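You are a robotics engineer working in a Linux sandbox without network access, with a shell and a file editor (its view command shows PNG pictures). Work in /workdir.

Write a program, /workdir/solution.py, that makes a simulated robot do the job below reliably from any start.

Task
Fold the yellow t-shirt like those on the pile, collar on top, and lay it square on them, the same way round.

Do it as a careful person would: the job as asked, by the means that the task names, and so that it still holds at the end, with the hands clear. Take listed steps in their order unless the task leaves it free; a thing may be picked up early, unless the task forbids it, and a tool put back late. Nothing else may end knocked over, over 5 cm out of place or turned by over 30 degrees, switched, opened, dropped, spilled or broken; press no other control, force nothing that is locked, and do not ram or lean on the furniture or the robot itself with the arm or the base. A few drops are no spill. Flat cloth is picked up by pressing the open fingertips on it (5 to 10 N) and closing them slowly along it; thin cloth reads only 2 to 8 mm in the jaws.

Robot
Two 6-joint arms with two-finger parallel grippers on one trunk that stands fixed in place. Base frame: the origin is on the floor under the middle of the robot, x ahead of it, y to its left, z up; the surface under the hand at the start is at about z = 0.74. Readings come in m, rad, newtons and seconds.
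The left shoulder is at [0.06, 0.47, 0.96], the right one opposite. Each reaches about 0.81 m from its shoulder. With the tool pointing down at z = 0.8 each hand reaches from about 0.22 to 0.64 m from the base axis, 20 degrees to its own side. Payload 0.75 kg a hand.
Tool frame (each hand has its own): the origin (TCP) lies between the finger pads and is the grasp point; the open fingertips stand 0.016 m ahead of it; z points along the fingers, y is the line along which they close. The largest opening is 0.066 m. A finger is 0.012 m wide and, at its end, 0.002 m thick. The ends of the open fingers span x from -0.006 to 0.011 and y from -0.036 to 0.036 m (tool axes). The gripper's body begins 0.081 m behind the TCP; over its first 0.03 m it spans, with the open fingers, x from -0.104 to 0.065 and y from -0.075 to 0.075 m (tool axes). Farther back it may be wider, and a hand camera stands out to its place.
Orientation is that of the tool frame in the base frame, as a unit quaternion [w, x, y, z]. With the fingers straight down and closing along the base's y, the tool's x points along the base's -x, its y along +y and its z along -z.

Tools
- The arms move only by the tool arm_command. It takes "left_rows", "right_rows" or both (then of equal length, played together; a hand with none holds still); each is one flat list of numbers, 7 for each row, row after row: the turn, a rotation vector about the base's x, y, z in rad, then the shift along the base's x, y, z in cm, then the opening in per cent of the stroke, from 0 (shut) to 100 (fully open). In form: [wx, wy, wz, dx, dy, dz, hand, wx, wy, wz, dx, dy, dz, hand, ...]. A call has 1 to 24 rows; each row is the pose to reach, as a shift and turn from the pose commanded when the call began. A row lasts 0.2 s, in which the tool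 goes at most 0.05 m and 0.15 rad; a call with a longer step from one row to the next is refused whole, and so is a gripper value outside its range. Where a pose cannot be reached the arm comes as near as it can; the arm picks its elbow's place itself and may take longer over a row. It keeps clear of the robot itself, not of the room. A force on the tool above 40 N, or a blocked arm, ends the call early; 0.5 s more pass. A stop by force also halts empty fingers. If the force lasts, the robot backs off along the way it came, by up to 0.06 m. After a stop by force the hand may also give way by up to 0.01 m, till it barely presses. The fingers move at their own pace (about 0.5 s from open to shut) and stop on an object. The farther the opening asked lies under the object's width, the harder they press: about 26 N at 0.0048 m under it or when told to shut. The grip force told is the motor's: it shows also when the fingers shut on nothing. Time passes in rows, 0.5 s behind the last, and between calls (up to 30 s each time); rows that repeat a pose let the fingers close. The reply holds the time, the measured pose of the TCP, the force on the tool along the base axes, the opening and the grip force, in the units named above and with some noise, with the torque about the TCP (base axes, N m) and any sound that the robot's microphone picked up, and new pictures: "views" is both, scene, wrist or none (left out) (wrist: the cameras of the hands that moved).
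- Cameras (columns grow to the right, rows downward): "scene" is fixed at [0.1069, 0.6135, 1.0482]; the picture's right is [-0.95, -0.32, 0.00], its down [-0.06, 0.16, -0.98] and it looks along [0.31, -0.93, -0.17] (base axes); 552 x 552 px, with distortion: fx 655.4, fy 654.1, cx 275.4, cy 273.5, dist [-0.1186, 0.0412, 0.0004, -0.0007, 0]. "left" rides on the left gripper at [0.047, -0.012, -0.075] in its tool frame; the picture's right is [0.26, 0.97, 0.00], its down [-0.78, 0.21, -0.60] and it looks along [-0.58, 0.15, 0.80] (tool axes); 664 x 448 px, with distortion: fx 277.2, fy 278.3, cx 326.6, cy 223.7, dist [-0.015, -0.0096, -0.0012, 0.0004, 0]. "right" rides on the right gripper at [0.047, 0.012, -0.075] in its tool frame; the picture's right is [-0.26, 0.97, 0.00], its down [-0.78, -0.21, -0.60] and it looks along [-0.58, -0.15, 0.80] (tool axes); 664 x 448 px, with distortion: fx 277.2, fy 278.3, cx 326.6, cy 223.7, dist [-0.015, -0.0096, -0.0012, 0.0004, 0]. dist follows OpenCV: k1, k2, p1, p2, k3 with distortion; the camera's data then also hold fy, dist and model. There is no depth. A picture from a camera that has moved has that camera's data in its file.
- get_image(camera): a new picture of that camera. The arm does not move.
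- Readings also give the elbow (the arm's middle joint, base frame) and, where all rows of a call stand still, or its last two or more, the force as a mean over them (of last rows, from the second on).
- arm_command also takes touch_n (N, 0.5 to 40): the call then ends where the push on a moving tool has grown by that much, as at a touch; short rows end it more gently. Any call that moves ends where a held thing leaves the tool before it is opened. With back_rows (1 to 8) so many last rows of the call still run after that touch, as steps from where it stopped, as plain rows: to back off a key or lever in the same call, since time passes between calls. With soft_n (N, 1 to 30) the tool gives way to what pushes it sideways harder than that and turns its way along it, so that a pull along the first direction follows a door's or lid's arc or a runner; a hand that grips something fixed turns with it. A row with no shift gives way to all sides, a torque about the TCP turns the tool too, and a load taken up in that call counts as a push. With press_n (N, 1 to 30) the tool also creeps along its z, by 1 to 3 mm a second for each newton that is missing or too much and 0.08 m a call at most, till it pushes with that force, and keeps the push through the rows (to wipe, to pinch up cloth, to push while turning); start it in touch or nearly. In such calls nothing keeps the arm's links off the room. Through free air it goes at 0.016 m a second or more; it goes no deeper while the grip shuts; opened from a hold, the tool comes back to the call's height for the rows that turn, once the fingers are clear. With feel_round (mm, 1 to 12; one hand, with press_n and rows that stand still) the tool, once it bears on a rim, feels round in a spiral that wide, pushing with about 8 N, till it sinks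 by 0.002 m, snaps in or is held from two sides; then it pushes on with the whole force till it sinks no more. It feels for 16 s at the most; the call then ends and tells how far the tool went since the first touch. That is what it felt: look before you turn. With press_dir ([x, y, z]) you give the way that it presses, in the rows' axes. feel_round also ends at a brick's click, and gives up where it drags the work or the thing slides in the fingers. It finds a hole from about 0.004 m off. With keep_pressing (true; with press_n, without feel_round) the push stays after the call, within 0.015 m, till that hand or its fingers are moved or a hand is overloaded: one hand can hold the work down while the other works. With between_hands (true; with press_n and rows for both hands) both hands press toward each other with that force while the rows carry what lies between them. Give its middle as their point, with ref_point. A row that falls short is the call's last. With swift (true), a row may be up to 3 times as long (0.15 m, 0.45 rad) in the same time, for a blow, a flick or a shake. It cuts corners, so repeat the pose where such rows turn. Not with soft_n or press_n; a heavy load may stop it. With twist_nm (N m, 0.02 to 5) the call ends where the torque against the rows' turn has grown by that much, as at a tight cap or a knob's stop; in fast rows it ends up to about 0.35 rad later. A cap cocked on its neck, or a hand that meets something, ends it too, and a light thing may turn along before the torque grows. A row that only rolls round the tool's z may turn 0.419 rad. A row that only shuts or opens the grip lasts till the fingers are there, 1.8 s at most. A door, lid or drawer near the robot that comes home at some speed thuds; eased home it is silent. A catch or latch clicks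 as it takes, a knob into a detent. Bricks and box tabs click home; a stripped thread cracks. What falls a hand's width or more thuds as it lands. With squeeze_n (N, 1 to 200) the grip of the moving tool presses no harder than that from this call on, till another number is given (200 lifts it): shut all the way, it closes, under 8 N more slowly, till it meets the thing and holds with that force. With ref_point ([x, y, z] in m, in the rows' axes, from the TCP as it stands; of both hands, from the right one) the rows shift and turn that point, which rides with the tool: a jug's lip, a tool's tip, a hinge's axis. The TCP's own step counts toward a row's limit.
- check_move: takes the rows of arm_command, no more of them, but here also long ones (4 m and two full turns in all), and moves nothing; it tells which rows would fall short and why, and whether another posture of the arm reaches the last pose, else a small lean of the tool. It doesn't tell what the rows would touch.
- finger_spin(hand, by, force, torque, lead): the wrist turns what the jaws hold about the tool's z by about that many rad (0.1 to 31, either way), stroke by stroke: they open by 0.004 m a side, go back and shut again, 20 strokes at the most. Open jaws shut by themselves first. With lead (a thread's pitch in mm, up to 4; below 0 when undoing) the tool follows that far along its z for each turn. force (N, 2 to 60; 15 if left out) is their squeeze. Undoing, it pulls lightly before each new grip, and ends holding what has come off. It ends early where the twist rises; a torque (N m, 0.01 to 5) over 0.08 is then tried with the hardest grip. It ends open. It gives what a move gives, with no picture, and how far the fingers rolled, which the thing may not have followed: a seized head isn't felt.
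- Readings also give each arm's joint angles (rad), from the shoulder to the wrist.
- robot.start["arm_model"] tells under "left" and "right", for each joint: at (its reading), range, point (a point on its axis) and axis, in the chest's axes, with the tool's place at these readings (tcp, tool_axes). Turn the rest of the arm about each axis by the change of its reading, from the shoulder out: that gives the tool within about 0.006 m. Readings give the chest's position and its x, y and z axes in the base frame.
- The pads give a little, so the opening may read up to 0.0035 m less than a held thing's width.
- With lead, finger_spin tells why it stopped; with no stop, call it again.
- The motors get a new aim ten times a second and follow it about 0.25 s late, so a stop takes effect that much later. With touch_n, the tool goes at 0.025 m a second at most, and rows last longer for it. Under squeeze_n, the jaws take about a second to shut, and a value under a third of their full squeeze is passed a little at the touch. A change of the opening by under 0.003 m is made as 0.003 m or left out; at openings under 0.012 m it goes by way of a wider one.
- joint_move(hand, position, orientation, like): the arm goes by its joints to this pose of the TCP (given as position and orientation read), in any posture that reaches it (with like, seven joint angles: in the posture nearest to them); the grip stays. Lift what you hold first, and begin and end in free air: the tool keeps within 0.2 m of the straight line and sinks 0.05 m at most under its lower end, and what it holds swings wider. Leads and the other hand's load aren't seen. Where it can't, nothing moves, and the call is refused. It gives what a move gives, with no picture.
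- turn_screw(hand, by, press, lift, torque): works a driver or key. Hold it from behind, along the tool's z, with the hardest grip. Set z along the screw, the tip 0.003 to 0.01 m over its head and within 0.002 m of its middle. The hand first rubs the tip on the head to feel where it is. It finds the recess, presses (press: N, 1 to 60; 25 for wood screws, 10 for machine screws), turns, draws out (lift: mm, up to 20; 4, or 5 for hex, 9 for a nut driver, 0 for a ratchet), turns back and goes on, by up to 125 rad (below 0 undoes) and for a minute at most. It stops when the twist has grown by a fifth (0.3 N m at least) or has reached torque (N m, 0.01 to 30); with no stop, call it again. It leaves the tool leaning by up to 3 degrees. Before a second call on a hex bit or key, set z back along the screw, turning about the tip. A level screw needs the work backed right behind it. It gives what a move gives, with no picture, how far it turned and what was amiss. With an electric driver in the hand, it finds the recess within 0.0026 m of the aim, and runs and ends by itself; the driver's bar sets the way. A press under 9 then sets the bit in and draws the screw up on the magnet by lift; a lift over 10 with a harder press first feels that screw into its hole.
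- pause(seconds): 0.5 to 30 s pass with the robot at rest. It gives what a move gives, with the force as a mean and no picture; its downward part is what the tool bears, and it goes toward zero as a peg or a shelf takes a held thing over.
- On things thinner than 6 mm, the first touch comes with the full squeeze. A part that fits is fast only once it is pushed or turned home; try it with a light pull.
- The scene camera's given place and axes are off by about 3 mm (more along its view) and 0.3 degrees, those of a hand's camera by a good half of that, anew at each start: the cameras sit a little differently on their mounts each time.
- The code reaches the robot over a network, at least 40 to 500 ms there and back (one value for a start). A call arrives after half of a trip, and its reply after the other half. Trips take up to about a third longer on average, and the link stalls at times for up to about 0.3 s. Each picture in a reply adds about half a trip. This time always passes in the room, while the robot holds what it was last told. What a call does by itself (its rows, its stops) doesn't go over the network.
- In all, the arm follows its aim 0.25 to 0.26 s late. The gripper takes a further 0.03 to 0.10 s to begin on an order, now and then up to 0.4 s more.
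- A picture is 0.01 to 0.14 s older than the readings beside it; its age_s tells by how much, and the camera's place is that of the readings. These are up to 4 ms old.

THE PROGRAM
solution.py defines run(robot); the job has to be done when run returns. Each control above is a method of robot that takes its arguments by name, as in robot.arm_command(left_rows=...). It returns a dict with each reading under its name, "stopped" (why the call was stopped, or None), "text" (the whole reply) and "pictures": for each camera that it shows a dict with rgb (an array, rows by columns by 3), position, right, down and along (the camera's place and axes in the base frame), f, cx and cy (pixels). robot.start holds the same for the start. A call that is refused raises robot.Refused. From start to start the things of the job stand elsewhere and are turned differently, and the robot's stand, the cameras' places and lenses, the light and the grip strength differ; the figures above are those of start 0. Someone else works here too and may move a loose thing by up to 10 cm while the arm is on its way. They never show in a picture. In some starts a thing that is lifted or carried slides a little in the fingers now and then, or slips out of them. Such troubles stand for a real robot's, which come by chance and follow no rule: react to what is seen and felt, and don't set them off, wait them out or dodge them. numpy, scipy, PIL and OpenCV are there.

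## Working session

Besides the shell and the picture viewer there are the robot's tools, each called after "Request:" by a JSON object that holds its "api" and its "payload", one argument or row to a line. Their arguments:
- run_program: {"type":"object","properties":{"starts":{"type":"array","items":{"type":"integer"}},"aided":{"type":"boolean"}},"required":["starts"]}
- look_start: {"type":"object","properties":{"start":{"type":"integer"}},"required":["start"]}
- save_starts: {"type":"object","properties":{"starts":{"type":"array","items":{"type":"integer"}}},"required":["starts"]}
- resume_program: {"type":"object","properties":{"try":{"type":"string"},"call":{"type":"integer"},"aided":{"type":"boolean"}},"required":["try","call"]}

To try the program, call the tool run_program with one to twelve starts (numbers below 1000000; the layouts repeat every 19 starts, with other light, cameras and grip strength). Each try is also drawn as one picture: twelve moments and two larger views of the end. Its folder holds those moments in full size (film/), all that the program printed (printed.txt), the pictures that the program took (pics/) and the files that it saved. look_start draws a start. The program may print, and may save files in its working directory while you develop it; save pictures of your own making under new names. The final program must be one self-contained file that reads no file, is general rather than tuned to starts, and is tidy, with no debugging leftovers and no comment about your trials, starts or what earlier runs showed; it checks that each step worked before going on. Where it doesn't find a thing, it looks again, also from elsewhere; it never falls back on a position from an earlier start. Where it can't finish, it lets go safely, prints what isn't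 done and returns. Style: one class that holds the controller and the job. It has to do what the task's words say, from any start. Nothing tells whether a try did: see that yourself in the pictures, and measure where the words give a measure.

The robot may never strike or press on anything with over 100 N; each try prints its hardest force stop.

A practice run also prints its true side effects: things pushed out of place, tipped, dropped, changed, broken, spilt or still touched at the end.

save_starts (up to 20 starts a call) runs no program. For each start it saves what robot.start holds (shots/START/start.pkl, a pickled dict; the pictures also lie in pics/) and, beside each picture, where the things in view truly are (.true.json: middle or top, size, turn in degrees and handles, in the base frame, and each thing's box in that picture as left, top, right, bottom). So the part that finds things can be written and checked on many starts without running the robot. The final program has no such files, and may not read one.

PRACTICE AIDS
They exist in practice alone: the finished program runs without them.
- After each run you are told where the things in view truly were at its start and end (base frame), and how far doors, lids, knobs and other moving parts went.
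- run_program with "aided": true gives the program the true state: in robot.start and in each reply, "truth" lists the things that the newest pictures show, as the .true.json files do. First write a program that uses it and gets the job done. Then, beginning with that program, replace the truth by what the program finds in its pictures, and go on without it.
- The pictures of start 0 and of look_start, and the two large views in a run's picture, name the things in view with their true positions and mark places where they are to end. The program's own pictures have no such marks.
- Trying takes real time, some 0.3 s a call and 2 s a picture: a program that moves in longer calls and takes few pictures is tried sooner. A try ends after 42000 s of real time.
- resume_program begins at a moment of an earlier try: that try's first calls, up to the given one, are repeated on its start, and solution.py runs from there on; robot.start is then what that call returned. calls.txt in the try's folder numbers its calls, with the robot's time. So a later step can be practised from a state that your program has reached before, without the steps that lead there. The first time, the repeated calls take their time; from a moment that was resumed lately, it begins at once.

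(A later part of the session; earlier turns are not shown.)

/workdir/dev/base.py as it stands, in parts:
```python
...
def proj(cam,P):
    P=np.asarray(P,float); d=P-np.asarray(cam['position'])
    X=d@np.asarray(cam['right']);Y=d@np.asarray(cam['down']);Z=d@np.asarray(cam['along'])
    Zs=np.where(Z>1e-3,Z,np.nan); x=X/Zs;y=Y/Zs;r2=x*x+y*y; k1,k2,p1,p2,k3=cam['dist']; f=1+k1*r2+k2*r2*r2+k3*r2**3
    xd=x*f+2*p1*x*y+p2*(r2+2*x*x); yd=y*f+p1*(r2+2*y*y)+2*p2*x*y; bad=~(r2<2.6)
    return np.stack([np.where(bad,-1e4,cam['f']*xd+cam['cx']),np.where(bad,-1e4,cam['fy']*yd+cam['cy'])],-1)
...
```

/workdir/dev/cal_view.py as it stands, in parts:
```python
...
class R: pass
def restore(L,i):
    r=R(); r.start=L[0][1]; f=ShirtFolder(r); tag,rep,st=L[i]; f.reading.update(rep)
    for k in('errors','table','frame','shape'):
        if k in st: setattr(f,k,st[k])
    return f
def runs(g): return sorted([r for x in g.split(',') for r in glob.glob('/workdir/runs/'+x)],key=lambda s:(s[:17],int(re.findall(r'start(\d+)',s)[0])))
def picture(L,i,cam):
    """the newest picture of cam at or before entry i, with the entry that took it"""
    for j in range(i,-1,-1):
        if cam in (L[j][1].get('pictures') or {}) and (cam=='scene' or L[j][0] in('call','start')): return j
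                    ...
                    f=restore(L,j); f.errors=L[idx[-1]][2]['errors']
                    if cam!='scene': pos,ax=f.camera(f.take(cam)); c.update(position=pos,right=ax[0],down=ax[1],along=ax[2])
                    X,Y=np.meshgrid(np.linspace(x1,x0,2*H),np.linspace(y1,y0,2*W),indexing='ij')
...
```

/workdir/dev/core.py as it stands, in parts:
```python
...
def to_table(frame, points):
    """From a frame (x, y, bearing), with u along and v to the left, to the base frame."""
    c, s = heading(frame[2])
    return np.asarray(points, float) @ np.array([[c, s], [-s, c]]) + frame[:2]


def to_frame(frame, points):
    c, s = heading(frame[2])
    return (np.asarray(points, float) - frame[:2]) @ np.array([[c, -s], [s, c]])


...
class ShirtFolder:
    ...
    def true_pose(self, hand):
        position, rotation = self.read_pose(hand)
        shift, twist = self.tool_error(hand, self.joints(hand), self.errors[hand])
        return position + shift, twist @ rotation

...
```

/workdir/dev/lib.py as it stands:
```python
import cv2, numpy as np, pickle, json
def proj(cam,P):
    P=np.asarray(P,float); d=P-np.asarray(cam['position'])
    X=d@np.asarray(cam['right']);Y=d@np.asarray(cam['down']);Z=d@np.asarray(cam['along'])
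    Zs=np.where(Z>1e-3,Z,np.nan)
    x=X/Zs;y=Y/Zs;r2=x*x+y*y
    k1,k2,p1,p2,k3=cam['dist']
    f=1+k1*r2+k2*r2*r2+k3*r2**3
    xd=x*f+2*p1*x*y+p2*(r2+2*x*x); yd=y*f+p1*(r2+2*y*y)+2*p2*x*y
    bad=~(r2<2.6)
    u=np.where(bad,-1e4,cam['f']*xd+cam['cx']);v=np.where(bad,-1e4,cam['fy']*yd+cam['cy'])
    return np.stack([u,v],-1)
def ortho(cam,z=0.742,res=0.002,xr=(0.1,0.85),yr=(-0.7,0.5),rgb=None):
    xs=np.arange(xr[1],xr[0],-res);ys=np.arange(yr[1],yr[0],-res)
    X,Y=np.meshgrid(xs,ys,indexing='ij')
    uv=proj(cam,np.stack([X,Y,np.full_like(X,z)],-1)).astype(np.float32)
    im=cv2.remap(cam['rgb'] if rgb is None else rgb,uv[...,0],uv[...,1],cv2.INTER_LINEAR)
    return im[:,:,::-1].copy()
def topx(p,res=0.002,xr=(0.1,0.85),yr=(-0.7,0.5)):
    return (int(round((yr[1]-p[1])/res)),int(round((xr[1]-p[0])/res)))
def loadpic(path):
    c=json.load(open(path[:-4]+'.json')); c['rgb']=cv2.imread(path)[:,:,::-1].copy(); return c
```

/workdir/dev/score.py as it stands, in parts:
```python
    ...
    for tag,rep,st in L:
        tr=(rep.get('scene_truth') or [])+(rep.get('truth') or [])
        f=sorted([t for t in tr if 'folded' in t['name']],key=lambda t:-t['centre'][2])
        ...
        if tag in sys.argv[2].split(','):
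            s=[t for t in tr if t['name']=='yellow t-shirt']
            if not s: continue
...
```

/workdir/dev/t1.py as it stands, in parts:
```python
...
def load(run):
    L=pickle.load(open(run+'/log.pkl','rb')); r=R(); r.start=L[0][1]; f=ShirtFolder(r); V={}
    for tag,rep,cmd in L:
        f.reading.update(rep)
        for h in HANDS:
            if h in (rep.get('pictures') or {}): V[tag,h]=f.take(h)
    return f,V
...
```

View /workdir/dev/s.png

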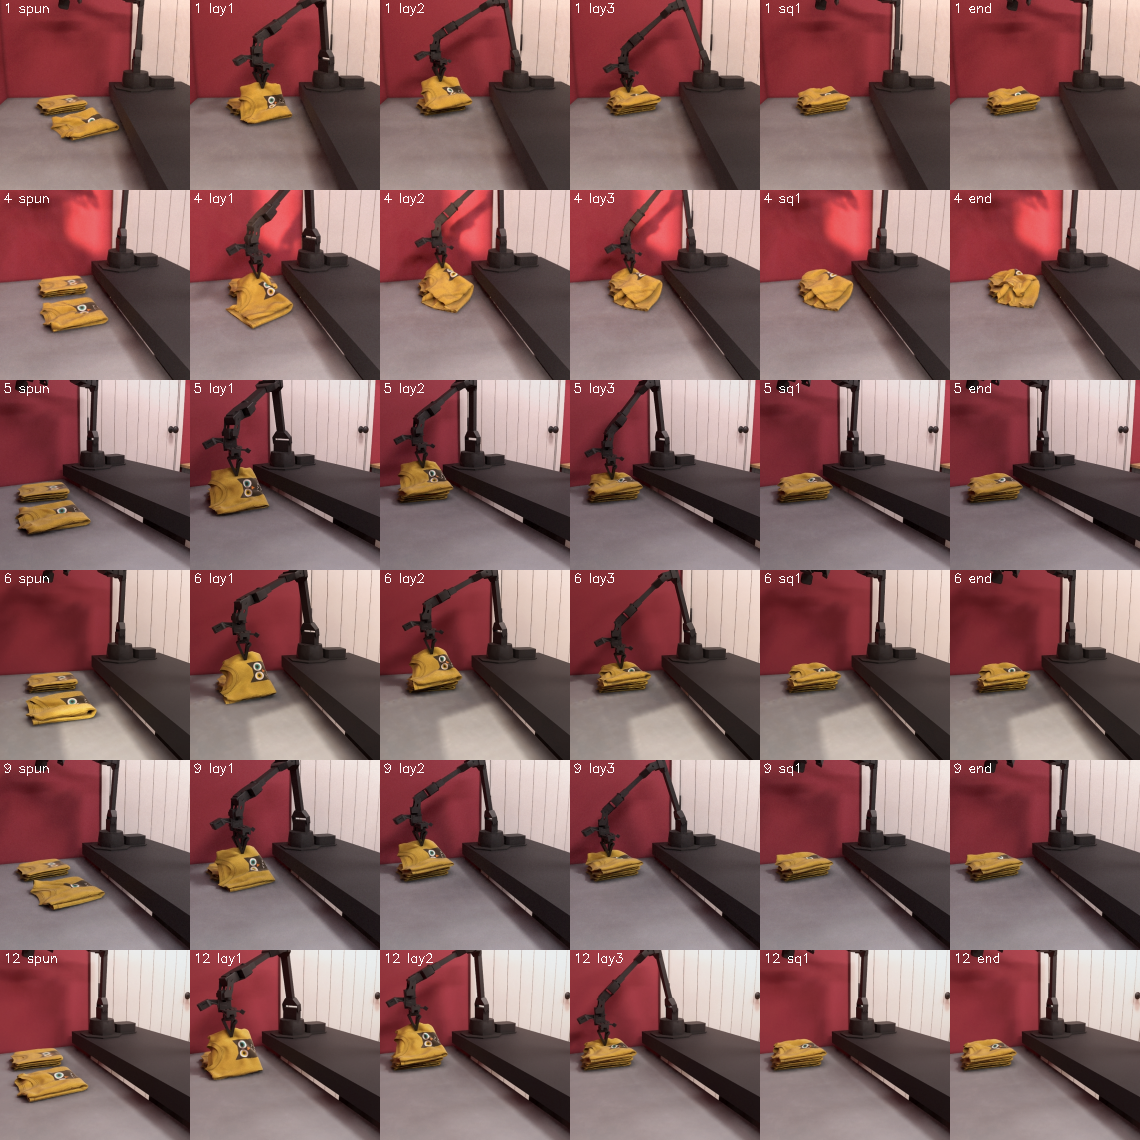

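```bash
cd /workdir; export OMP_NUM_THREADS=1; python3 - <<'E'
import sys,pickle; sys.path.insert(0,'dev')
from cal_view import *
mm=lambda a:str(np.round(np.array(a)*1000).astype(int).tolist()).replace(' ','')
for k in [0,1,4,5,6,7,9,12,14]:
    L=pickle.load(open(f'runs/019_start{k}/log.pkl','rb'))
    for tag,rep,st in L:
        if tag in('back','packet','spun'):
            tr=(rep.get('scene_truth') or [])+(rep.get('truth') or [])
            s=[t for t in tr if t['name']=='yellow t-shirt'][0]; F=st['frame']; f=lambda p:to_frame(F,np.array(p)[...,:2])
            c=f(s['corners']); c=c[np.argsort(np.arctan2(c[:,1],c[:,0]))]
            print(k,tag,'L,W',mm([st['folded']['length'],st['folded']['width']]),'ctr',mm(f(s['centre'])),'corn',mm(c),'hem',mm(f(s['own_corners'][:2])),'cuffs',mm(f(s['own_corners'][2:])),'neck',mm(f(s['neck'])),'top',s['top_z'])
E
python3 dev/cal_view.py '019_start1,019_start4,019_start5,019_start6,019_start9,019_start12,019_start14,019_start7' 250 packet:right:.26,.55,-.145,.125:.02 spun:right:.2,.54,-.32,-.02:.02 /2
```

```text
0 back L,W [420,170] ctr [16,2] corn [[-209,-94],[211,-79],[196,102],[-213,91]] hem [[-200,-46],[-195,44]] cuffs [[136,-51],[124,64]] neck [214,13] top 0.77
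0 packet L,W [211,201] ctr [-7,2] corn [[-102,-81],[95,-93],[86,100],[-100,96]] hem [[80,40],[72,-28]] cuffs [[-12,-78],[1,-16]] neck [103,-1] top 0.779
0 spun L,W [208,191] ctr [-9,-2] corn [[-96,-89],[99,-88],[79,97],[-106,87]] hem [[75,35],[73,-26]] cuffs [[-7,-82],[-2,-22]] neck [104,0] top 0.778
1 back L,W [426,177] ctr [17,3] corn [[-212,-89],[209,-85],[205,96],[-210,92]] hem [[-194,-35],[-190,36]] cuffs [[140,-54],[124,62]] neck [216,5] top 0.768
1 packet L,W [215,202] ctr [-11,4] corn [[-109,-78],[92,-93],[100,90],[-102,99]] hem [[71,33],[62,-23]] cuffs [[-28,-92],[-30,29]] neck [104,1] top 0.785
1 spun L,W [216,190] ctr [-11,2] corn [[-97,-83],[94,-86],[94,89],[-108,89]] hem [[68,32],[62,-21]] cuffs [[-19,-96],[-29,27]] neck [103,4] top 0.79
4 back L,W [424,179] ctr [14,-2] corn [[-213,-95],[208,-89],[204,91],[-213,91]] hem [[-206,-46],[-205,29]] cuffs [[129,-62],[127,58]] neck [213,3] top 0.762
4 packet L,W [213,200] ctr [-2,3] corn [[-99,-88],[97,-91],[95,97],[-101,97]] hem [[89,44],[87,-29]] cuffs [[-18,-99],[15,22]] neck [105,2] top 0.777
4 spun L,W [214,196] ctr [-10,-2] corn [[-109,-88],[94,-90],[82,91],[-111,89]] hem [[77,36],[81,-30]] cuffs [[-23,-104],[3,15]] neck [98,0] top 0.777
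5 back L,W [422,175] ctr [14,1] corn [[-217,-86],[205,-88],[205,92],[-212,92]] hem [[-200,-49],[-201,44]] cuffs [[135,-59],[125,60]] neck [213,2] top 0.765
5 packet L,W [211,202] ctr [-4,-2] corn [[-105,-84],[99,-97],[100,89],[-101,92]] hem [[83,46],[81,-44]] cuffs [[-16,-103],[9,4]] neck [106,-6] top 0.776
5 spun L,W [211,196] ctr [-10,-3] corn [[-102,-92],[93,-95],[86,90],[-109,90]] hem [[76,37],[74,-42]] cuffs [[-20,-103],[-2,2]] neck [102,-10] top 0.776
6 back L,W [427,176] ctr [18,1] corn [[-212,-88],[202,-87],[217,84],[-208,98]] hem [[-205,-33],[-199,43]] cuffs [[131,-52],[152,2]] neck [219,1] top 0.772
6 packet L,W [212,202] ctr [-9,0] corn [[-102,-86],[99,-96],[97,97],[-105,90]] hem [[94,40],[90,-33]] cuffs [[-27,-40],[-46,37]] neck [103,-3] top 0.776
6 spun L,W [212,190] ctr [-11,-2] corn [[-101,-89],[102,-92],[90,96],[-108,85]] hem [[89,40],[90,-31]] cuffs [[-28,-42],[-49,33]] neck [102,-3] top 0.776
7 back L,W [427,179] ctr [17,3] corn [[-211,-90],[210,-86],[215,88],[-209,100]] hem [[-203,-36],[-205,47]] cuffs [[127,-61],[130,59]] neck [217,6] top 0.763
7 packet L,W [218,199] ctr [-11,2] corn [[-105,-91],[80,-105],[91,99],[-110,93]] hem [[77,28],[78,-49]] cuffs [[-4,-29],[17,-17]] neck [101,4] top 0.78
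7 spun L,W [217,201] ctr [-7,3] corn [[-105,-81],[84,-104],[95,96],[-107,96]] hem [[79,26],[81,-47]] cuffs [[-2,-28],[16,-17]] neck [104,3] top 0.782
9 back L,W [425,174] ctr [15,0] corn [[-215,-89],[207,-89],[205,92],[-216,91]] hem [[-206,-30],[-201,33]] cuffs [[128,-59],[131,58]] neck [214,2] top 0.763
9 packet L,W [211,203] ctr [-2,3] corn [[-99,-92],[94,-92],[95,101],[-105,96]] hem [[85,39],[86,-25]] cuffs [[47,-25],[-14,0]] neck [104,-11] top 0.787
9 spun L,W [212,193] ctr [-9,1] corn [[-103,-94],[89,-93],[84,100],[-112,93]] hem [[76,37],[79,-27]] cuffs [[39,-27],[-19,0]] neck [98,-13] top 0.783
12 back L,W [424,178] ctr [17,1] corn [[-211,-90],[206,-89],[211,90],[-211,88]] hem [[-201,-44],[-185,27]] cuffs [[128,-62],[135,56]] neck [216,9] top 0.771
12 packet L,W [215,198] ctr [-10,0] corn [[-111,-82],[94,-85],[92,93],[-108,95]] hem [[83,41],[68,-31]] cuffs [[-28,-79],[14,-2]] neck [100,-9] top 0.776
12 spun L,W [214,191] ctr [-7,-2] corn [[-106,-86],[98,-84],[90,92],[-107,89]] hem [[83,37],[73,-31]] cuffs [[-23,-82],[13,-6]] neck [104,-10] top 0.777
14 back L,W [420,177] ctr [9,-1] corn [[-212,-96],[198,-90],[224,55],[-216,94]] hem [[-191,-63],[-208,44]] cuffs [[130,-51],[121,52]] neck [209,1] top 0.776
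14 packet L,W [209,203] ctr [-4,3] corn [[-102,-82],[107,-86],[96,105],[-95,94]] hem [[86,48],[96,-32]] cuffs [[-29,-6],[13,57]] neck [98,-8] top 0.781
14 spun L,W [210,190] ctr [-11,4] corn [[-103,-79],[100,-83],[86,105],[-104,90]] hem [[77,46],[87,-29]] cuffs [[-38,-8],[3,57]] neck [88,-9] top 0.785
```

View /workdir/dev/s.png

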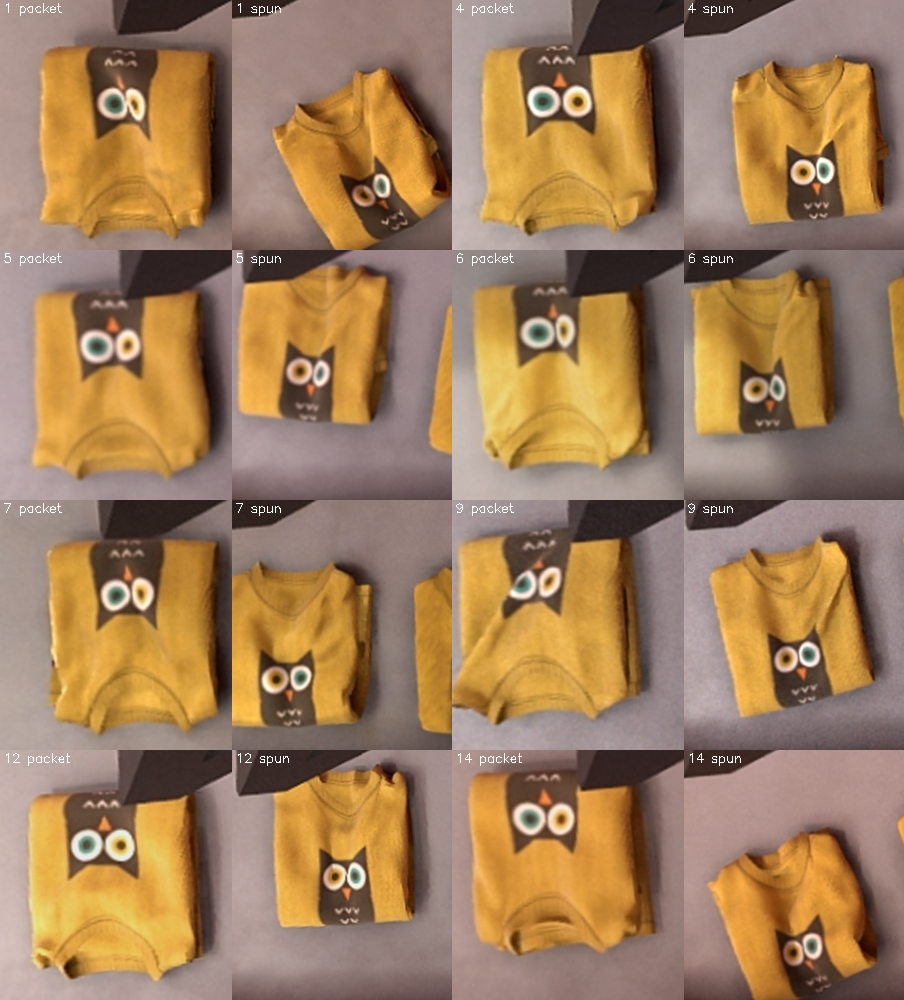

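```bash
cd /workdir; export OMP_NUM_THREADS=1; cat > dev/t10.py <<'E'
import sys,pickle; sys.path.insert(0,'/workdir/dev')
from cal_view import *
mm=lambda a:str(np.round(np.array(a)*1000).astype(int).tolist()).replace(' ','')
rows=[]
for r in runs(sys.argv[1]):
    L=pickle.load(open(r+'/log.pkl','rb')); i0=[i for i,x in enumerate(L) if x[0]=='spun']
    if not i0: continue
    i0=i0[0]; F=L[i0][2]['frame']; out=[]; ims=[]
    for i in range(i0+1,len(L)):
        if L[i][0].startswith('pinch'): break
        g=restore(L,i); p,R=g.true_pose('right'); w=g.reading['right_grip_width']; tips=[p+.016*R[:,2]+s*R[:,1]*w/2 for s in(-1,1)]
        out.append(' '.join(mm(np.r_[to_frame(F,t[:2])[1],t[2]-g.table]) for t in tips))
        if L[i][1].get('pictures'): ims.append(L[i][1]['pictures']['right']['rgb'])
    print(r.split('/')[-1],'W',mm(L[i0][2]['folded']['width']),' | '.join(out[-4:]),'w',mm(w*10),L[i-2][1]['right_contact_force'],L[i-1][1]['right_contact_force'])
    im=ims[0][::-1,::-1,::-1][60:400,110:560]; im=np.clip(im*min(2.2,235/max(np.percentile(im[...,2],97),1)),0,255).astype(np.uint8); im=cv2.resize(im,(315,238),interpolation=cv2.INTER_AREA); cv2.putText(im,r.split('start')[1],(3,14),0,.5,(255,255,255)); rows.append(im)
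while len(rows)%4: rows.append(rows[0]*0)
cv2.imwrite('/workdir/dev/s.png',np.vstack([np.hstack(rows[i:i+4]) for i in range(0,len(rows),4)]))
E
python3 dev/t10.py '019_*'
```

```text
019_start0 W 191 [-113,66] [-50,78] | [-115,15] [-52,27] | [-114,-1] [-51,10] | [-54,6] [-47,7] w 74 [1.0, -0.5, 8.8] [-3.9, -5.9, 8.0]
019_start1 W 190 [-117,66] [-54,78] | [-116,14] [-53,26] | [-115,-3] [-52,9] | [-57,4] [-49,6] w 86 [-0.2, -0.3, 7.3] [-0.8, -5.1, 8.4]
019_start4 W 196 [-118,67] [-55,78] | [-120,13] [-57,25] | [-120,-1] [-57,11] | [-53,5] [-47,8] w 64 [-3.4, -3.0, 18.5] [0.8, -0.9, 7.2]
019_start5 W 196 [-123,63] [-60,74] | [-116,13] [-53,24] | [-116,-1] [-53,11] | [-51,5] [-43,8] w 80 [-3.5, -2.6, 19.3] [-0.1, -2.1, 7.8]
019_start6 W 190 [-117,67] [-54,78] | [-115,15] [-52,26] | [-114,-1] [-51,11] | [-50,7] [-43,10] w 81 [-1.8, -1.8, 13.1] [-0.4, -0.5, 7.5]
019_start7 W 201 [-120,63] [-54,73] | [-119,13] [-54,25] | [-119,-2] [-54,11] | [-52,3] [-46,5] w 59 [-1.4, -1.6, 16.3] [0.6, -1.7, 7.6]
019_start9 W 193 [-118,63] [-55,74] | [-115,14] [-52,25] | [-116,-1] [-53,10] | [-50,4] [-43,7] w 71 [-1.8, -2.1, 13.7] [0.8, -1.0, 6.7]
019_start12 W 191 [-122,61] [-60,72] | [-115,15] [-53,27] | [-114,-1] [-51,11] | [-52,7] [-45,10] w 73 [-1.4, -0.8, 11.1] [-0.1, -1.8, 7.6]
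019_start13 W 191 [-117,65] [-54,76] | [-116,13] [-53,24] | [-116,-2] [-53,9] | [-57,5] [-50,7] w 76 [-2.7, -3.7, 17.4] [-1.2, -3.8, 8.6]
019_start14 W 190 [-112,67] [-49,79] | [-114,14] [-51,25] | [-115,-2] [-52,9] | [-53,3] [-47,4] w 56 [-1.7, -2.9, 14.6] [-0.7, -3.7, 7.9]
019_start15 W 202 [-125,64] [-60,75] | [-121,14] [-56,25] | [-122,-2] [-57,9] | [-60,3] [-52,4] w 73 [-2.7, -3.7, 13.0] [-5.4, -5.7, 9.9]
019_start16 W 197 [-126,62] [-61,74] | [-121,14] [-56,25] | [-120,-3] [-55,9] | [-53,2] [-48,4] w 49 [-0.4, -1.4, 10.4] [0.5, -1.6, 8.8]
```

View /workdir/dev/s.png

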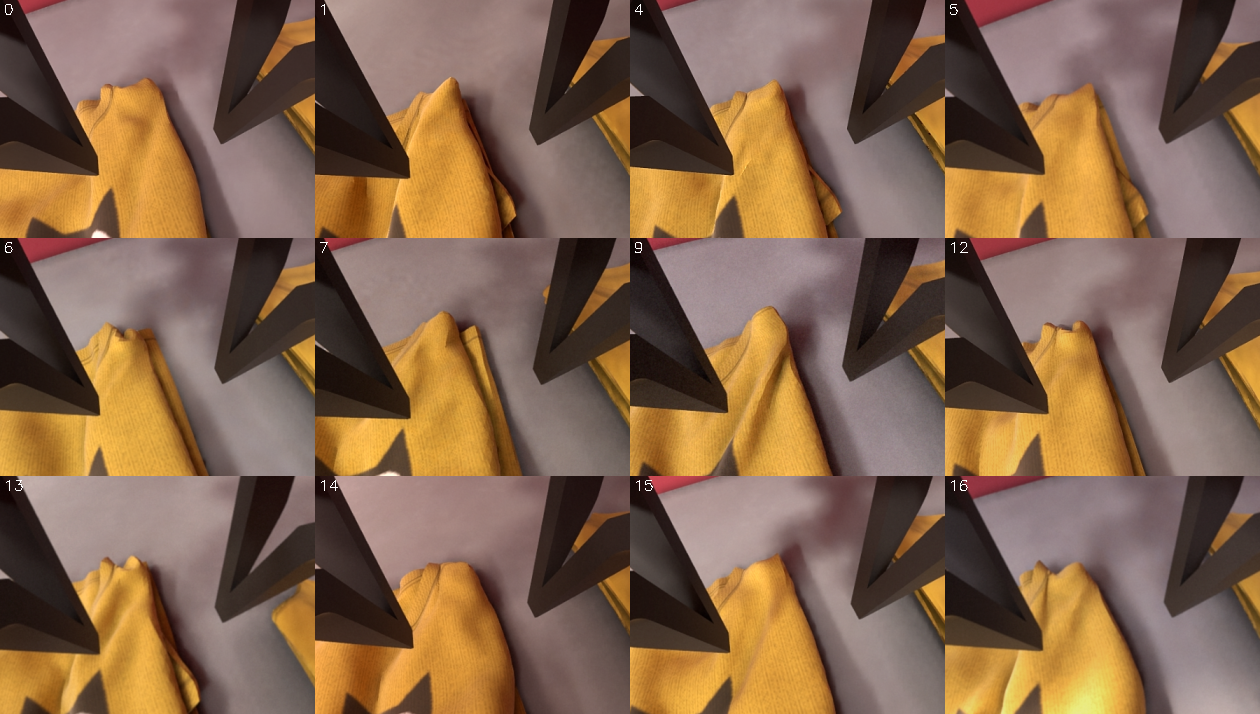

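```bash
cd /workdir; for f in e4 e5 e6 e7 e8; do echo "=== $f"; cut -c1-210 dev/$f.py | tail -48; done | head -230
```

```text
=== e4
    m=grab(b,h,np.array([u,y0+s*.1675]),0,D,R,55,'h'+h[0],s)
    d=abs(m[1]-y0)-c; t=np.array([m[0],y0+s*(c-d-over)])
    ps=arcp(m,t,top*d+.008,.012); n=len(ps)
    b.go('hfold'+h[0],**{h:[(p,rx(s*endlean*(i+1)/n)@R,0) for i,p in enumerate(ps)]},v=.025,views='both')
    p=b.cmd[h][0]
    b.go('hopen'+h[0],**{h:[(p+[0,-s*.002,.002],None,30),(p+[0,-s*.012,.006],None,40),(p+[0.0,-s*.03,.025],None,40),(p+[.05,0,.08],ori(0),55)]},views='both')
def sleeve(b,h,c,yaw=24,D=.03,top=.8,rel=2,end=.02,dx=0,over=.005,y0=Y0,e=(.495,.232),lx=0):
    s=SG[h]; e=np.array([e[0],y0+s*e[1]]); L=Rot.from_euler('y',-lx,degrees=True).as_matrix()
    m=grab(b,h,e,yaw*s,D,L@reach(h,np.r_[e,.76],yaw*s),60,'s'+h[0],s)
    d=abs(m[1]-y0)-c; t=np.array([m[0]+dx,y0+s*(c-d-over)])
    ps=arcp(m,t,top*d,end); n=len(ps); path=[]
    for i,p in enumerate(ps):
        R0=L@ori(yaw*s*(1-2*(i+1)/n)); dd=p-SH[h]; az=np.degrees(np.arctan2(dd[1],dd[0]))
        for lean in range(60):
            R=ori(0,lean,az)@DOWN@R0
            if np.linalg.norm(dd-.2*R[:,2])<.58: break
        path.append((p,R,0))
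    b.go('sfold'+h[0],**{h:path},v=.025,views='both')
    p=b.cmd[h][0]
    if rel==1: path=[(p+[0,0,.002],None,45),(p+[0,0,.01],None,45),(p+[-.02,.02*s,.07],None,45)]
    else:
        R=b.cmd[h][1]; q=p+[-.015,-s*.03,.012]; dd=q-SH[h]; az=np.degrees(np.arctan2(dd[1],dd[0]))
        for lean in range(60):
            R2=ori(0,lean,az)@DOWN@R
            if np.linalg.norm(dd-.2*R2[:,2])<.585: break
        path=[(p+[0,0,.002],None,35),(p+[-.002,-.004*s,.004],None,45),(q,R2,45),(q+[-.01,0,.03],None,45),(q+[-.03,.03*s,.08],None,45)]
    b.go('sopen'+h[0],**{h:path},v=.025)
def run(robot):
    b=Bot(robot); k=which(robot); c=.094
    try:
        H,S={0:({},{}),
           1:({},dict(rel=1)),
           4:(dict(u=.26),dict(yaw=0)),
           5:(dict(over=.012),dict(top=1.)),
           6:(dict(endlean=0),dict(top=.6)),
           7:(dict(D=.035),dict(D=.04)),
           9:(dict(D=.018),dict(D=.02)),
           12:(dict(top=.6),dict(end=.045,rel=1)),
           13:(dict(top=1.2),dict(over=.02)),
           14:(dict(u=.30,endlean=8),dict(lx=30,yaw=0)),
           15:(dict(u=.235,over=.006),dict(e=(.515,.241),dx=.01)),
           16:(dict(u=.235),dict(e=(.475,.223)))}[k]
        b.go('pre',left=((.26,.14,.90),ori(0),55),right=view('right'))
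        hem(b,'left',c,**H)
        b.pic('right')
        sleeve(b,'left',c,**S)
        b.go('away',left=((.33,.14,1.12),ori(-30,-8,-30),100),right=((.33,-.14,1.12),ori(30,-8,30),100),hold=2,views='both')
    finally: b.save()
=== e5
def side(b,h,c=.094,u=.26,ins=.014,op=45,D=.032,top=.75,htop=1.,over=.003,hover=.008,end=.03,hend=.014,hl=0):
    s=SG[h]; f='right' if h=='left' else 'left'; t=h[0]
    e=np.array([.495,Y0+s*.232]); n=dirn(24*s)*s; m=e-n*D
    hm=np.array([u+op*.00033,Y0+s*(.1675-ins)]); Rh=level(f,np.r_[hm,.76],85*s)
    b.go('pre'+t,**{h:(np.r_[m,.88],within(h,np.r_[m,.88],ori(24*s)),60),f:((.29,Y0,.88),level(f,(.29,Y0,.88),70*s),op)})
    grab2(b,t,{h:(m,n,level(h,np.r_[m,.76],24*s),60),f:(hm,-dirn(85*s)*np.sign(dirn(85*s)[0]),Rh,op)})
    d=abs(m[1]-Y0)-c; ps=arcp(m,np.array([m[0],Y0+s*(c-d-over)]),top*d,end)
    dh=abs(hm[1]-Y0)-c; ph=arcp(hm,np.array([hm[0],Y0+s*(c-dh-hover)]),htop*dh,hend)
    A=[(p,within(h,p,ori(24*s*(1-2*(i+1)/6))),0) for i,p in enumerate(ps)]
    B=[(p,rot([s*np.radians(hl)*(i+1)/6,0,0])@Rh,0) for i,p in enumerate(ph)]
    b.go('up'+t,**{h:A[:3],f:B[:3]},v=.025,views='both')
    b.go('down'+t,**{h:A[3:],f:B[3:]},v=.025,views='both')
    p,R=b.cmd[h]; q=p+[-.012,-s*.025,.01]; R2=within(h,q,R,.585); r=b.cmd[f][0]
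    b.go('open'+t,**{h:[(p+[0,0,.002],None,35),(p+[-.002,-.004*s,.004],None,45),(q,R2,45),(q+[-.01,0,.03],None,45),(q+[-.05,.06*s,.09],None,60)],
                     f:[(r+[0,0,.002],None,25),(r+[0,-.003*s,.004],None,35),(r+[0,-.015*s,.012],None,35),(r+[0,-.025*s,.035],None,35),(r+[.02,-.08*s,.10],None,60)]},v=.025)
def look(b,tag,h='left',what='strip'):
    f='right' if h=='left' else 'left'
    b.go(tag,**{h:vpose(VIEW[h,what]),f:((.33,.25*SG[f],1.05),ori(-30*SG[f]),100)},v=.048,w=.145,hold=1,views='both')
def half(b,D=.035,top=.75,xe=.235,end=.03,back=20,op=65,yawe=36):
    G={};P={}
    for h in SG:
        s=SG[h]; n=dirn(-36*s)*s; m=np.array([.618,Y0+s*.090])-n*D
        G[h]=(m,n,level(h,np.r_[m+n*.02,.76],-36*s),op)
        ps=arcp(m,np.array([xe,m[1]]),top*(m[0]-xe)/2,end,8); P[h]=[]
        for i,p in enumerate(ps):
            k=(i+1)/8; P[h].append((p,within(h,p,rot([0,np.radians(back)*max(0,2*k-1),0])@ori(s*(-36+(36+yawe)*k))),0))
    b.go('preh',**{h:(np.r_[G[h][0]+[-.04,.05*SG[h]],.87],G[h][2],op) for h in G})
    grab2(b,'c',G,zs=.78,zh=.82)
    b.go('upc',**{h:P[h][:4] for h in P},v=.03,views='both')
    b.go('downc',**{h:P[h][4:] for h in P},v=.03,views='both')
    b.go('openc',**{h:[(b.cmd[h][0]+[0,0,.002],None,40),(b.cmd[h][0]+[0,.004*SG[h],.006],None,50),(b.cmd[h][0]+[0,.025*SG[h],.03],None,50),(b.cmd[h][0]+[.04,.08*SG[h],.10],None,60)] for h in P},v=.025)
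def run(robot):
    b=Bot(robot); k=which(robot)
    try:
        S,C={1:({},{}),
           4:(dict(op=30),dict(D=.045,op=80)),
           5:(dict(ins=.008),dict(yawe=0)),
           6:(dict(ins=.02,hl=10),dict(top=.55)),
           7:(dict(htop=.7,top=.6),dict(top=.95)),
           9:(dict(hover=.018),dict(end=.05)),
           12:(dict(op=60,u=.265),dict(xe=.225,back=25)),
           14:(dict(hend=.03,end=.045),dict(D=.028,op=55))}[k]
        for h in (('left','right') if k in (1,5,7,12) else ('right','left')):
            side(b,h,**S); look(b,'look1' if not b.n else 'look2',h); b.n+=1
        half(b,**C); look(b,'look3','left','packet')
    finally: b.save()
=== e6
        ps=arcp(m,np.array([xe+X,m[1]]),top*(m[0]-xe-X)/2,end,8); P[h]=[]
        for i,p in enumerate(ps):
            k=(i+1)/8; P[h].append((p,within(h,p,rot([0,np.radians(back)*max(0,2*k-1),0])@ori(s*(-36+(36+yawe)*k))),0))
    b.go('preh',**{h:(np.r_[G[h][0]+[-.04,.05*SG[h]],.87],G[h][2],op) for h in G})
    grab3(b,'c',G,dp,zs=.78,zh=.82)
    b.go('downc',**P,v=.035,views='both')
    b.go('openc',**{h:[(b.cmd[h][0]+[0,0,.002],None,40),(b.cmd[h][0]+[0,.004*SG[h],.006],None,50),(b.cmd[h][0]+[0,.025*SG[h],.03],None,50),(b.cmd[h][0]+[.04,.08*SG[h],.10],None,60)] for h in P},v=.025)
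def foldedge(b):
    cam=b.last['pictures']['left']; f=cam['rgb'].astype(float); m=((f[...,1]-f[...,2])/(f[...,1]+f[...,2]+10)>.2)
    return m
def transfer(b,k,D=.045,op=90,xf=.425,hang=.26,drag=.03,low=False,shake=0,zend=.022):
    h='right'; px,py,a=PILES[k]; u=np.array([np.cos(np.radians(a)),np.sin(np.radians(a))]); top=.782+.016
    m=np.array([xf-D,Y0]); R0=level(h,np.r_[m+[.03,0],.76],90)
    b.go('pret',right=(np.r_[m,.9],R0,op),left=((.36,.1,1.1),ori(-60),100))
    grab3(b,'t',{h:(m,np.array([1.,0]),R0,op)},{h:np.array([-.008,0])},zs=.79,zh=.84,press=8)
    b.go('lift',right=[(np.r_[m+[-.03,0],.86],ori(90),0),(np.r_[m+[-.1,0],.76+hang],ori(90),0)],views='both')
    F=np.array([px,py])-u*(.1145-D/2); S=F+u*(.2+drag); zs=top+(.12 if low else .2)
    if low: S=F+u*.26
    b.go('carry',right=(np.r_[S,top+hang-.02],ori(0),0),v=.04); b.go('carry',right=(None,ori(-90+a),0),hold=1,views='both')
    if shake:
        p=b.cmd[h][0]; b.go('shake',right=[(p+np.r_[u*d,0],None,0) for d in (-.03,.03,-.03,.03,0)],v=.1,swift=True,hold=2,views='both')
    b.go('lay1',right=[(np.r_[S-u*(0 if low else .02),zs],None,0),(np.r_[F+u*(.1+drag/2),top+.085],None,0)],v=.03,views='both')
    b.go('lay2',right=[(np.r_[F+u*drag,top+zend+.012],None,0),(np.r_[F,top+zend],None,0)],v=.025,hold=1,views='both')
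    p=b.cmd[h][0]
    b.go('opent',right=[(p+[0,0,.002],None,40),(p+[0,0,.006],None,60),(p+[0,0,.04],None,60),(p+[.03,0,.12],None,100)],v=.03)
    b.go('look4',right=vpose(VIEW['right','pile']),left=vpose(VIEW['left','packet']),v=.048,w=.145,hold=1,views='both')
def run(robot):
    b=Bot(robot); k=which(robot); b.w=''
    try:
        mode,S,T={1:('far',dict(),dict()),
           4:('far',dict(),dict(low=True)),
           5:('far',dict(),dict(D=.03,op=70,shake=1)),
           6:('shift',dict(a=.278,op=60),dict(D=.06,op=100)),
           7:('shift',dict(a=.278,op=60,hl=20),dict(low=True,shake=1)),
           9:('shift',dict(a=.272,op=55,ins=.02,hl=10),dict(drag=.06)),
           12:('shift',dict(a=.278,op=60,ins=.008,hover=.02),dict(D=.035,op=80,drag=0)),
           14:('hem',dict(),dict()),
           15:('hem',dict(ins=.02,hover=.025),dict(low=True)),
           16:('hem',dict(l0=20,hover=.02,ins=.01),dict(shake=1))}[k]
        X=0 if mode=='far' else .05
        if X: slide(b,'fwd',{h:np.array([.555,Y0+SG[h]*.13]) for h in SG},np.array([X+.004,0]))
        for h in ('right','left'):
            (hemfirst if mode=='hem' else side)(b,h,X,**S)
        look(b,'look2','left')
        if X: slide(b,'back',{h:np.array([.33,Y0+SG[h]*.075]) for h in SG},np.array([-X-.004,0]),zs=.78)
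        half(b); look(b,'look3','left','packet')
        transfer(b,k,**T)
    finally: b.save(); print(b.w)
=== e7
def hemover(b,two=True,D=.035,op=70,top=.8,end=.045,short=.03,lean=22,v=.058):
    x0,yc,w=near_end(b,.746); b.w+=f' hem {x0:.3f} {yc:.3f} {w:.3f}'
    G={};P={};dp={}; hs=('left','right') if two else ('right',); xe=x0+.448-short-D*.8
    for h in hs:
        s=SG[h]; m=np.array([x0+D,yc+s*v*two]); dp[h]=np.array([.008,0])
        R0=ori(90*s,lean,-90*s) if two else ori(-90)
        G[h]=(m,np.array([-1.,0]),R0,op)
        ps=arcp(m,np.array([xe,(Y0+s*v*two)]),top*(xe-m[0])/2,end,8); P[h]=[(p,within(h,p,R0),0) for p in ps]
    pre={h:(np.r_[G[h][0]+[0,.06*SG[h]*two],.9],G[h][2],op) for h in G}
    if not two: b.go('park',left=((.33,.3,1.05),ori(-30),100))
    b.go('preh',**pre)
    grab3(b,'c',G,dp,zs=.78,zh=.82)
    b.go('upc',**{h:P[h][:4] for h in P},v=.03,views='both')
    b.go('downc',**{h:P[h][4:] for h in P},v=.03,views='both')
    def out(h):
        p,R=b.cmd[h]; s=SG[h]
        return [(p+[0,0,.002],None,40),(p+[-.002,.004*s,.008],None,50),(p+[-.015,.02*s,.035],None,50),(p+[-.08,.10*s,.10],None,60)]
    b.go('openc',**{h:out(h) for h in P},v=.025)
    b.go('look3',left=((.33,.3,1.05),ori(-30),100),right=vpose(VIEW['right','strip']),v=.048,w=.145,hold=1,views='both')
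def transfer(b,k,D=.04,op=90,hang=.25,drag=.03,low=False,zend=.022,lean=0):
    h='right'; px,py,a=PILES[k]; u=np.array([np.cos(np.radians(a)),np.sin(np.radians(a))]); top=.782+.016
    x0,yc,w=near_end(b,.757); b.w+=f' fold {x0:.3f} {yc:.3f} {w:.3f}'
    m=np.array([x0+D,yc]); R0=level(h,np.r_[m,.76],90)
    b.go('pret',right=(np.r_[m,.9],R0,op))
    grab3(b,'t',{h:(m,np.array([-1.,0]),R0,op)},{h:np.array([.008,0])},zs=.79,zh=.84,press=8)
    p1=np.r_[m+[.02,-.01],.87]; p2=np.r_[m+[.06,-.06],.76+hang]
    b.go('lift',right=[(p1,within(h,p1,ori(90)),0),(p2,within(h,p2,ori(90)),0)],views='both')
    F=np.array([px,py])-u*(.1145-D/2); S=F+u*(.2+drag); zs=top+(.12 if low else .2)
    if low: S=F+u*.26
    W=lambda p,y:(p,within(h,p,ori(y)),0)
    b.go('carry',right=[W(np.r_[(p2[:2]+S)/2,top+hang],0),W(np.r_[S,top+hang-.01],-90+a)],v=.04,hold=1,views='both')
    b.go('lay1',right=[W(np.r_[S-u*(0 if low else .02),zs],-90+a),W(np.r_[F+u*(.1+drag/2),top+.085],-90+a)],v=.03,views='both')
    b.go('lay2',right=[(np.r_[F+u*drag,top+zend+.012],ori(-90+a),0),(np.r_[F,top+zend],None,0)],v=.025,hold=1,views='both')
    p=b.cmd[h][0]
    b.go('opent',right=[(p+[0,0,.002],None,40),(p+[0,0,.006],None,60),(p+[0,0,.04],None,60),(p+[.03,0,.12],None,100)],v=.03)
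    b.go('look4',right=vpose(VIEW['right','pile']),v=.048,w=.145,hold=1,views='both')
def run(robot):
    b=Bot(robot); k=which(robot); b.w=''
    b.cmd={'left':vpose(VIEW['left','strip'])[:2],'right':(np.array((.33,-.25,1.05)),ori(30))}
    try:
        H,T={9:(dict(),dict()),7:(dict(two=False),dict(low=True)),6:(dict(D=.04),dict(low=True)),12:(dict(two=False,top=.6),dict(D=.05,op=100))}[k]
        hemover(b,**H); transfer(b,k,**T)
    finally: b.save(); print(b.w)
=== e8
def run(robot):
    b=Bot(robot)
    park=lambda h:((.3,.34*SG[h],1.06),ori(-20*SG[h]),100)
    def both(tag,f): b.go(tag,**{h:f(h,SG[h]) for h in SG},v=.048,w=.145,hold=2,views='wrist')
    def one(tag,h,P):
        f='right' if h=='left' else 'left'
        b.go(tag+h[0],**{h:P,f:park(f)},v=.048,w=.145,hold=2,views='wrist')
    try:
        b.log.append(('start',{k:v for k,v in robot.start.items()},dict(b.cmd)))
        both('shirt',lambda h,s:vpose(VIEW[h,'shirt']))
        both('mid',lambda h,s:((.28,.22*s+Y0,1.0),ori(-40*s),100))
        both('low',lambda h,s:((.27,.22*s+Y0,.85),ori(-40*s),100))
        both('cuff',lambda h,s:((.52,Y0+.21*s,.84),within(h,(.52,Y0+.21*s,.84),ori(24*s)),100))
        both('slide',lambda h,s:((.555,Y0+.15*s,.84),within(h,(.555,Y0+.15*s,.84),ori(0)),100))
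        both('park',lambda h,s:park(h))
        for h in SG:
            s=SG[h]
            one('strip',h,vpose(VIEW[h,'strip']))
            one('hem',h,((.27,Y0+.06*s,.88),ori(90*s,22,-90*s),100))
            p=(.27,Y0-.13*s,.88); one('far',h,(p,level(h,p,-85*s),100))
            if h=='left':
                one('packet',h,vpose(VIEW[h,'packet'])); both('park2',lambda h,s:park(h))
        h='right'; p=(.47,Y0,.86)
        one('fold',h,(p,level(h,p,90),100))
        one('pile',h,vpose(VIEW[h,'pile']))
        one('pilelow',h,((.36,-.36,.95),ori(-90),100))
    finally: b.save()
```

```bash
cd /workdir; export OMP_NUM_THREADS=1; cat > dev/zoom.py <<'E'
"""zoom.py runglob tag,tag [perRow]: scene camera crops round the shirt"""
import sys,pickle; sys.path.insert(0,'/workdir/dev')
from cal_view import *
ims=[]; W,H=320,190
for r in runs(sys.argv[1]):
    L=pickle.load(open(r+'/log.pkl','rb'))
    for tag in sys.argv[2].split(','):
        idx=[i for i,x in enumerate(L) if x[0]==tag]; im=np.zeros((H,W,3),np.uint8)
        if idx:
            i=idx[0]; c=L[picture(L,i,'scene')][1]['pictures']['scene']; st=L[i][2]
            p=np.r_[st['pile']['frame'][:2],.8 if tag[:3]!='lay' else .83] if tag[:2] in('en','sq','la') else np.r_[st['frame'][:2],.77]
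            if tag.startswith('side'): p=np.r_[to_table(st['frame'],(.22,0)),.76]
            u=proj(c,p[None])[0]; s=W/(c['f']*(.55 if tag.startswith('side') else .37)/np.linalg.norm(p-c['position']))
            im=cv2.warpAffine(c['rgb'][...,::-1].copy(),np.array([[s,0,W/2-s*u[0]],[0,s,H/2-s*u[1]]]),(W,H),flags=cv2.INTER_CUBIC)
            im=np.clip(im*min(2.2,235/max(np.percentile(im[...,2],97),1)),0,255).astype(np.uint8)
        cv2.putText(im,r.split('start')[1]+' '+tag,(3,12),0,.42,(255,255,255)); ims.append(im)
n=int(sys.argv[3]) if len(sys.argv)>3 else 4
while len(ims)%n: ims.append(ims[0]*0)
cv2.imwrite('/workdir/dev/s.png',np.vstack([np.hstack(ims[i:i+n]) for i in range(0,len(ims),n)]))
E
python3 dev/zoom.py '019_start1,019_start5,019_start6,019_start7,019_start9,019_start12' side2,packet,spun,end
```

```text
(no output)
```

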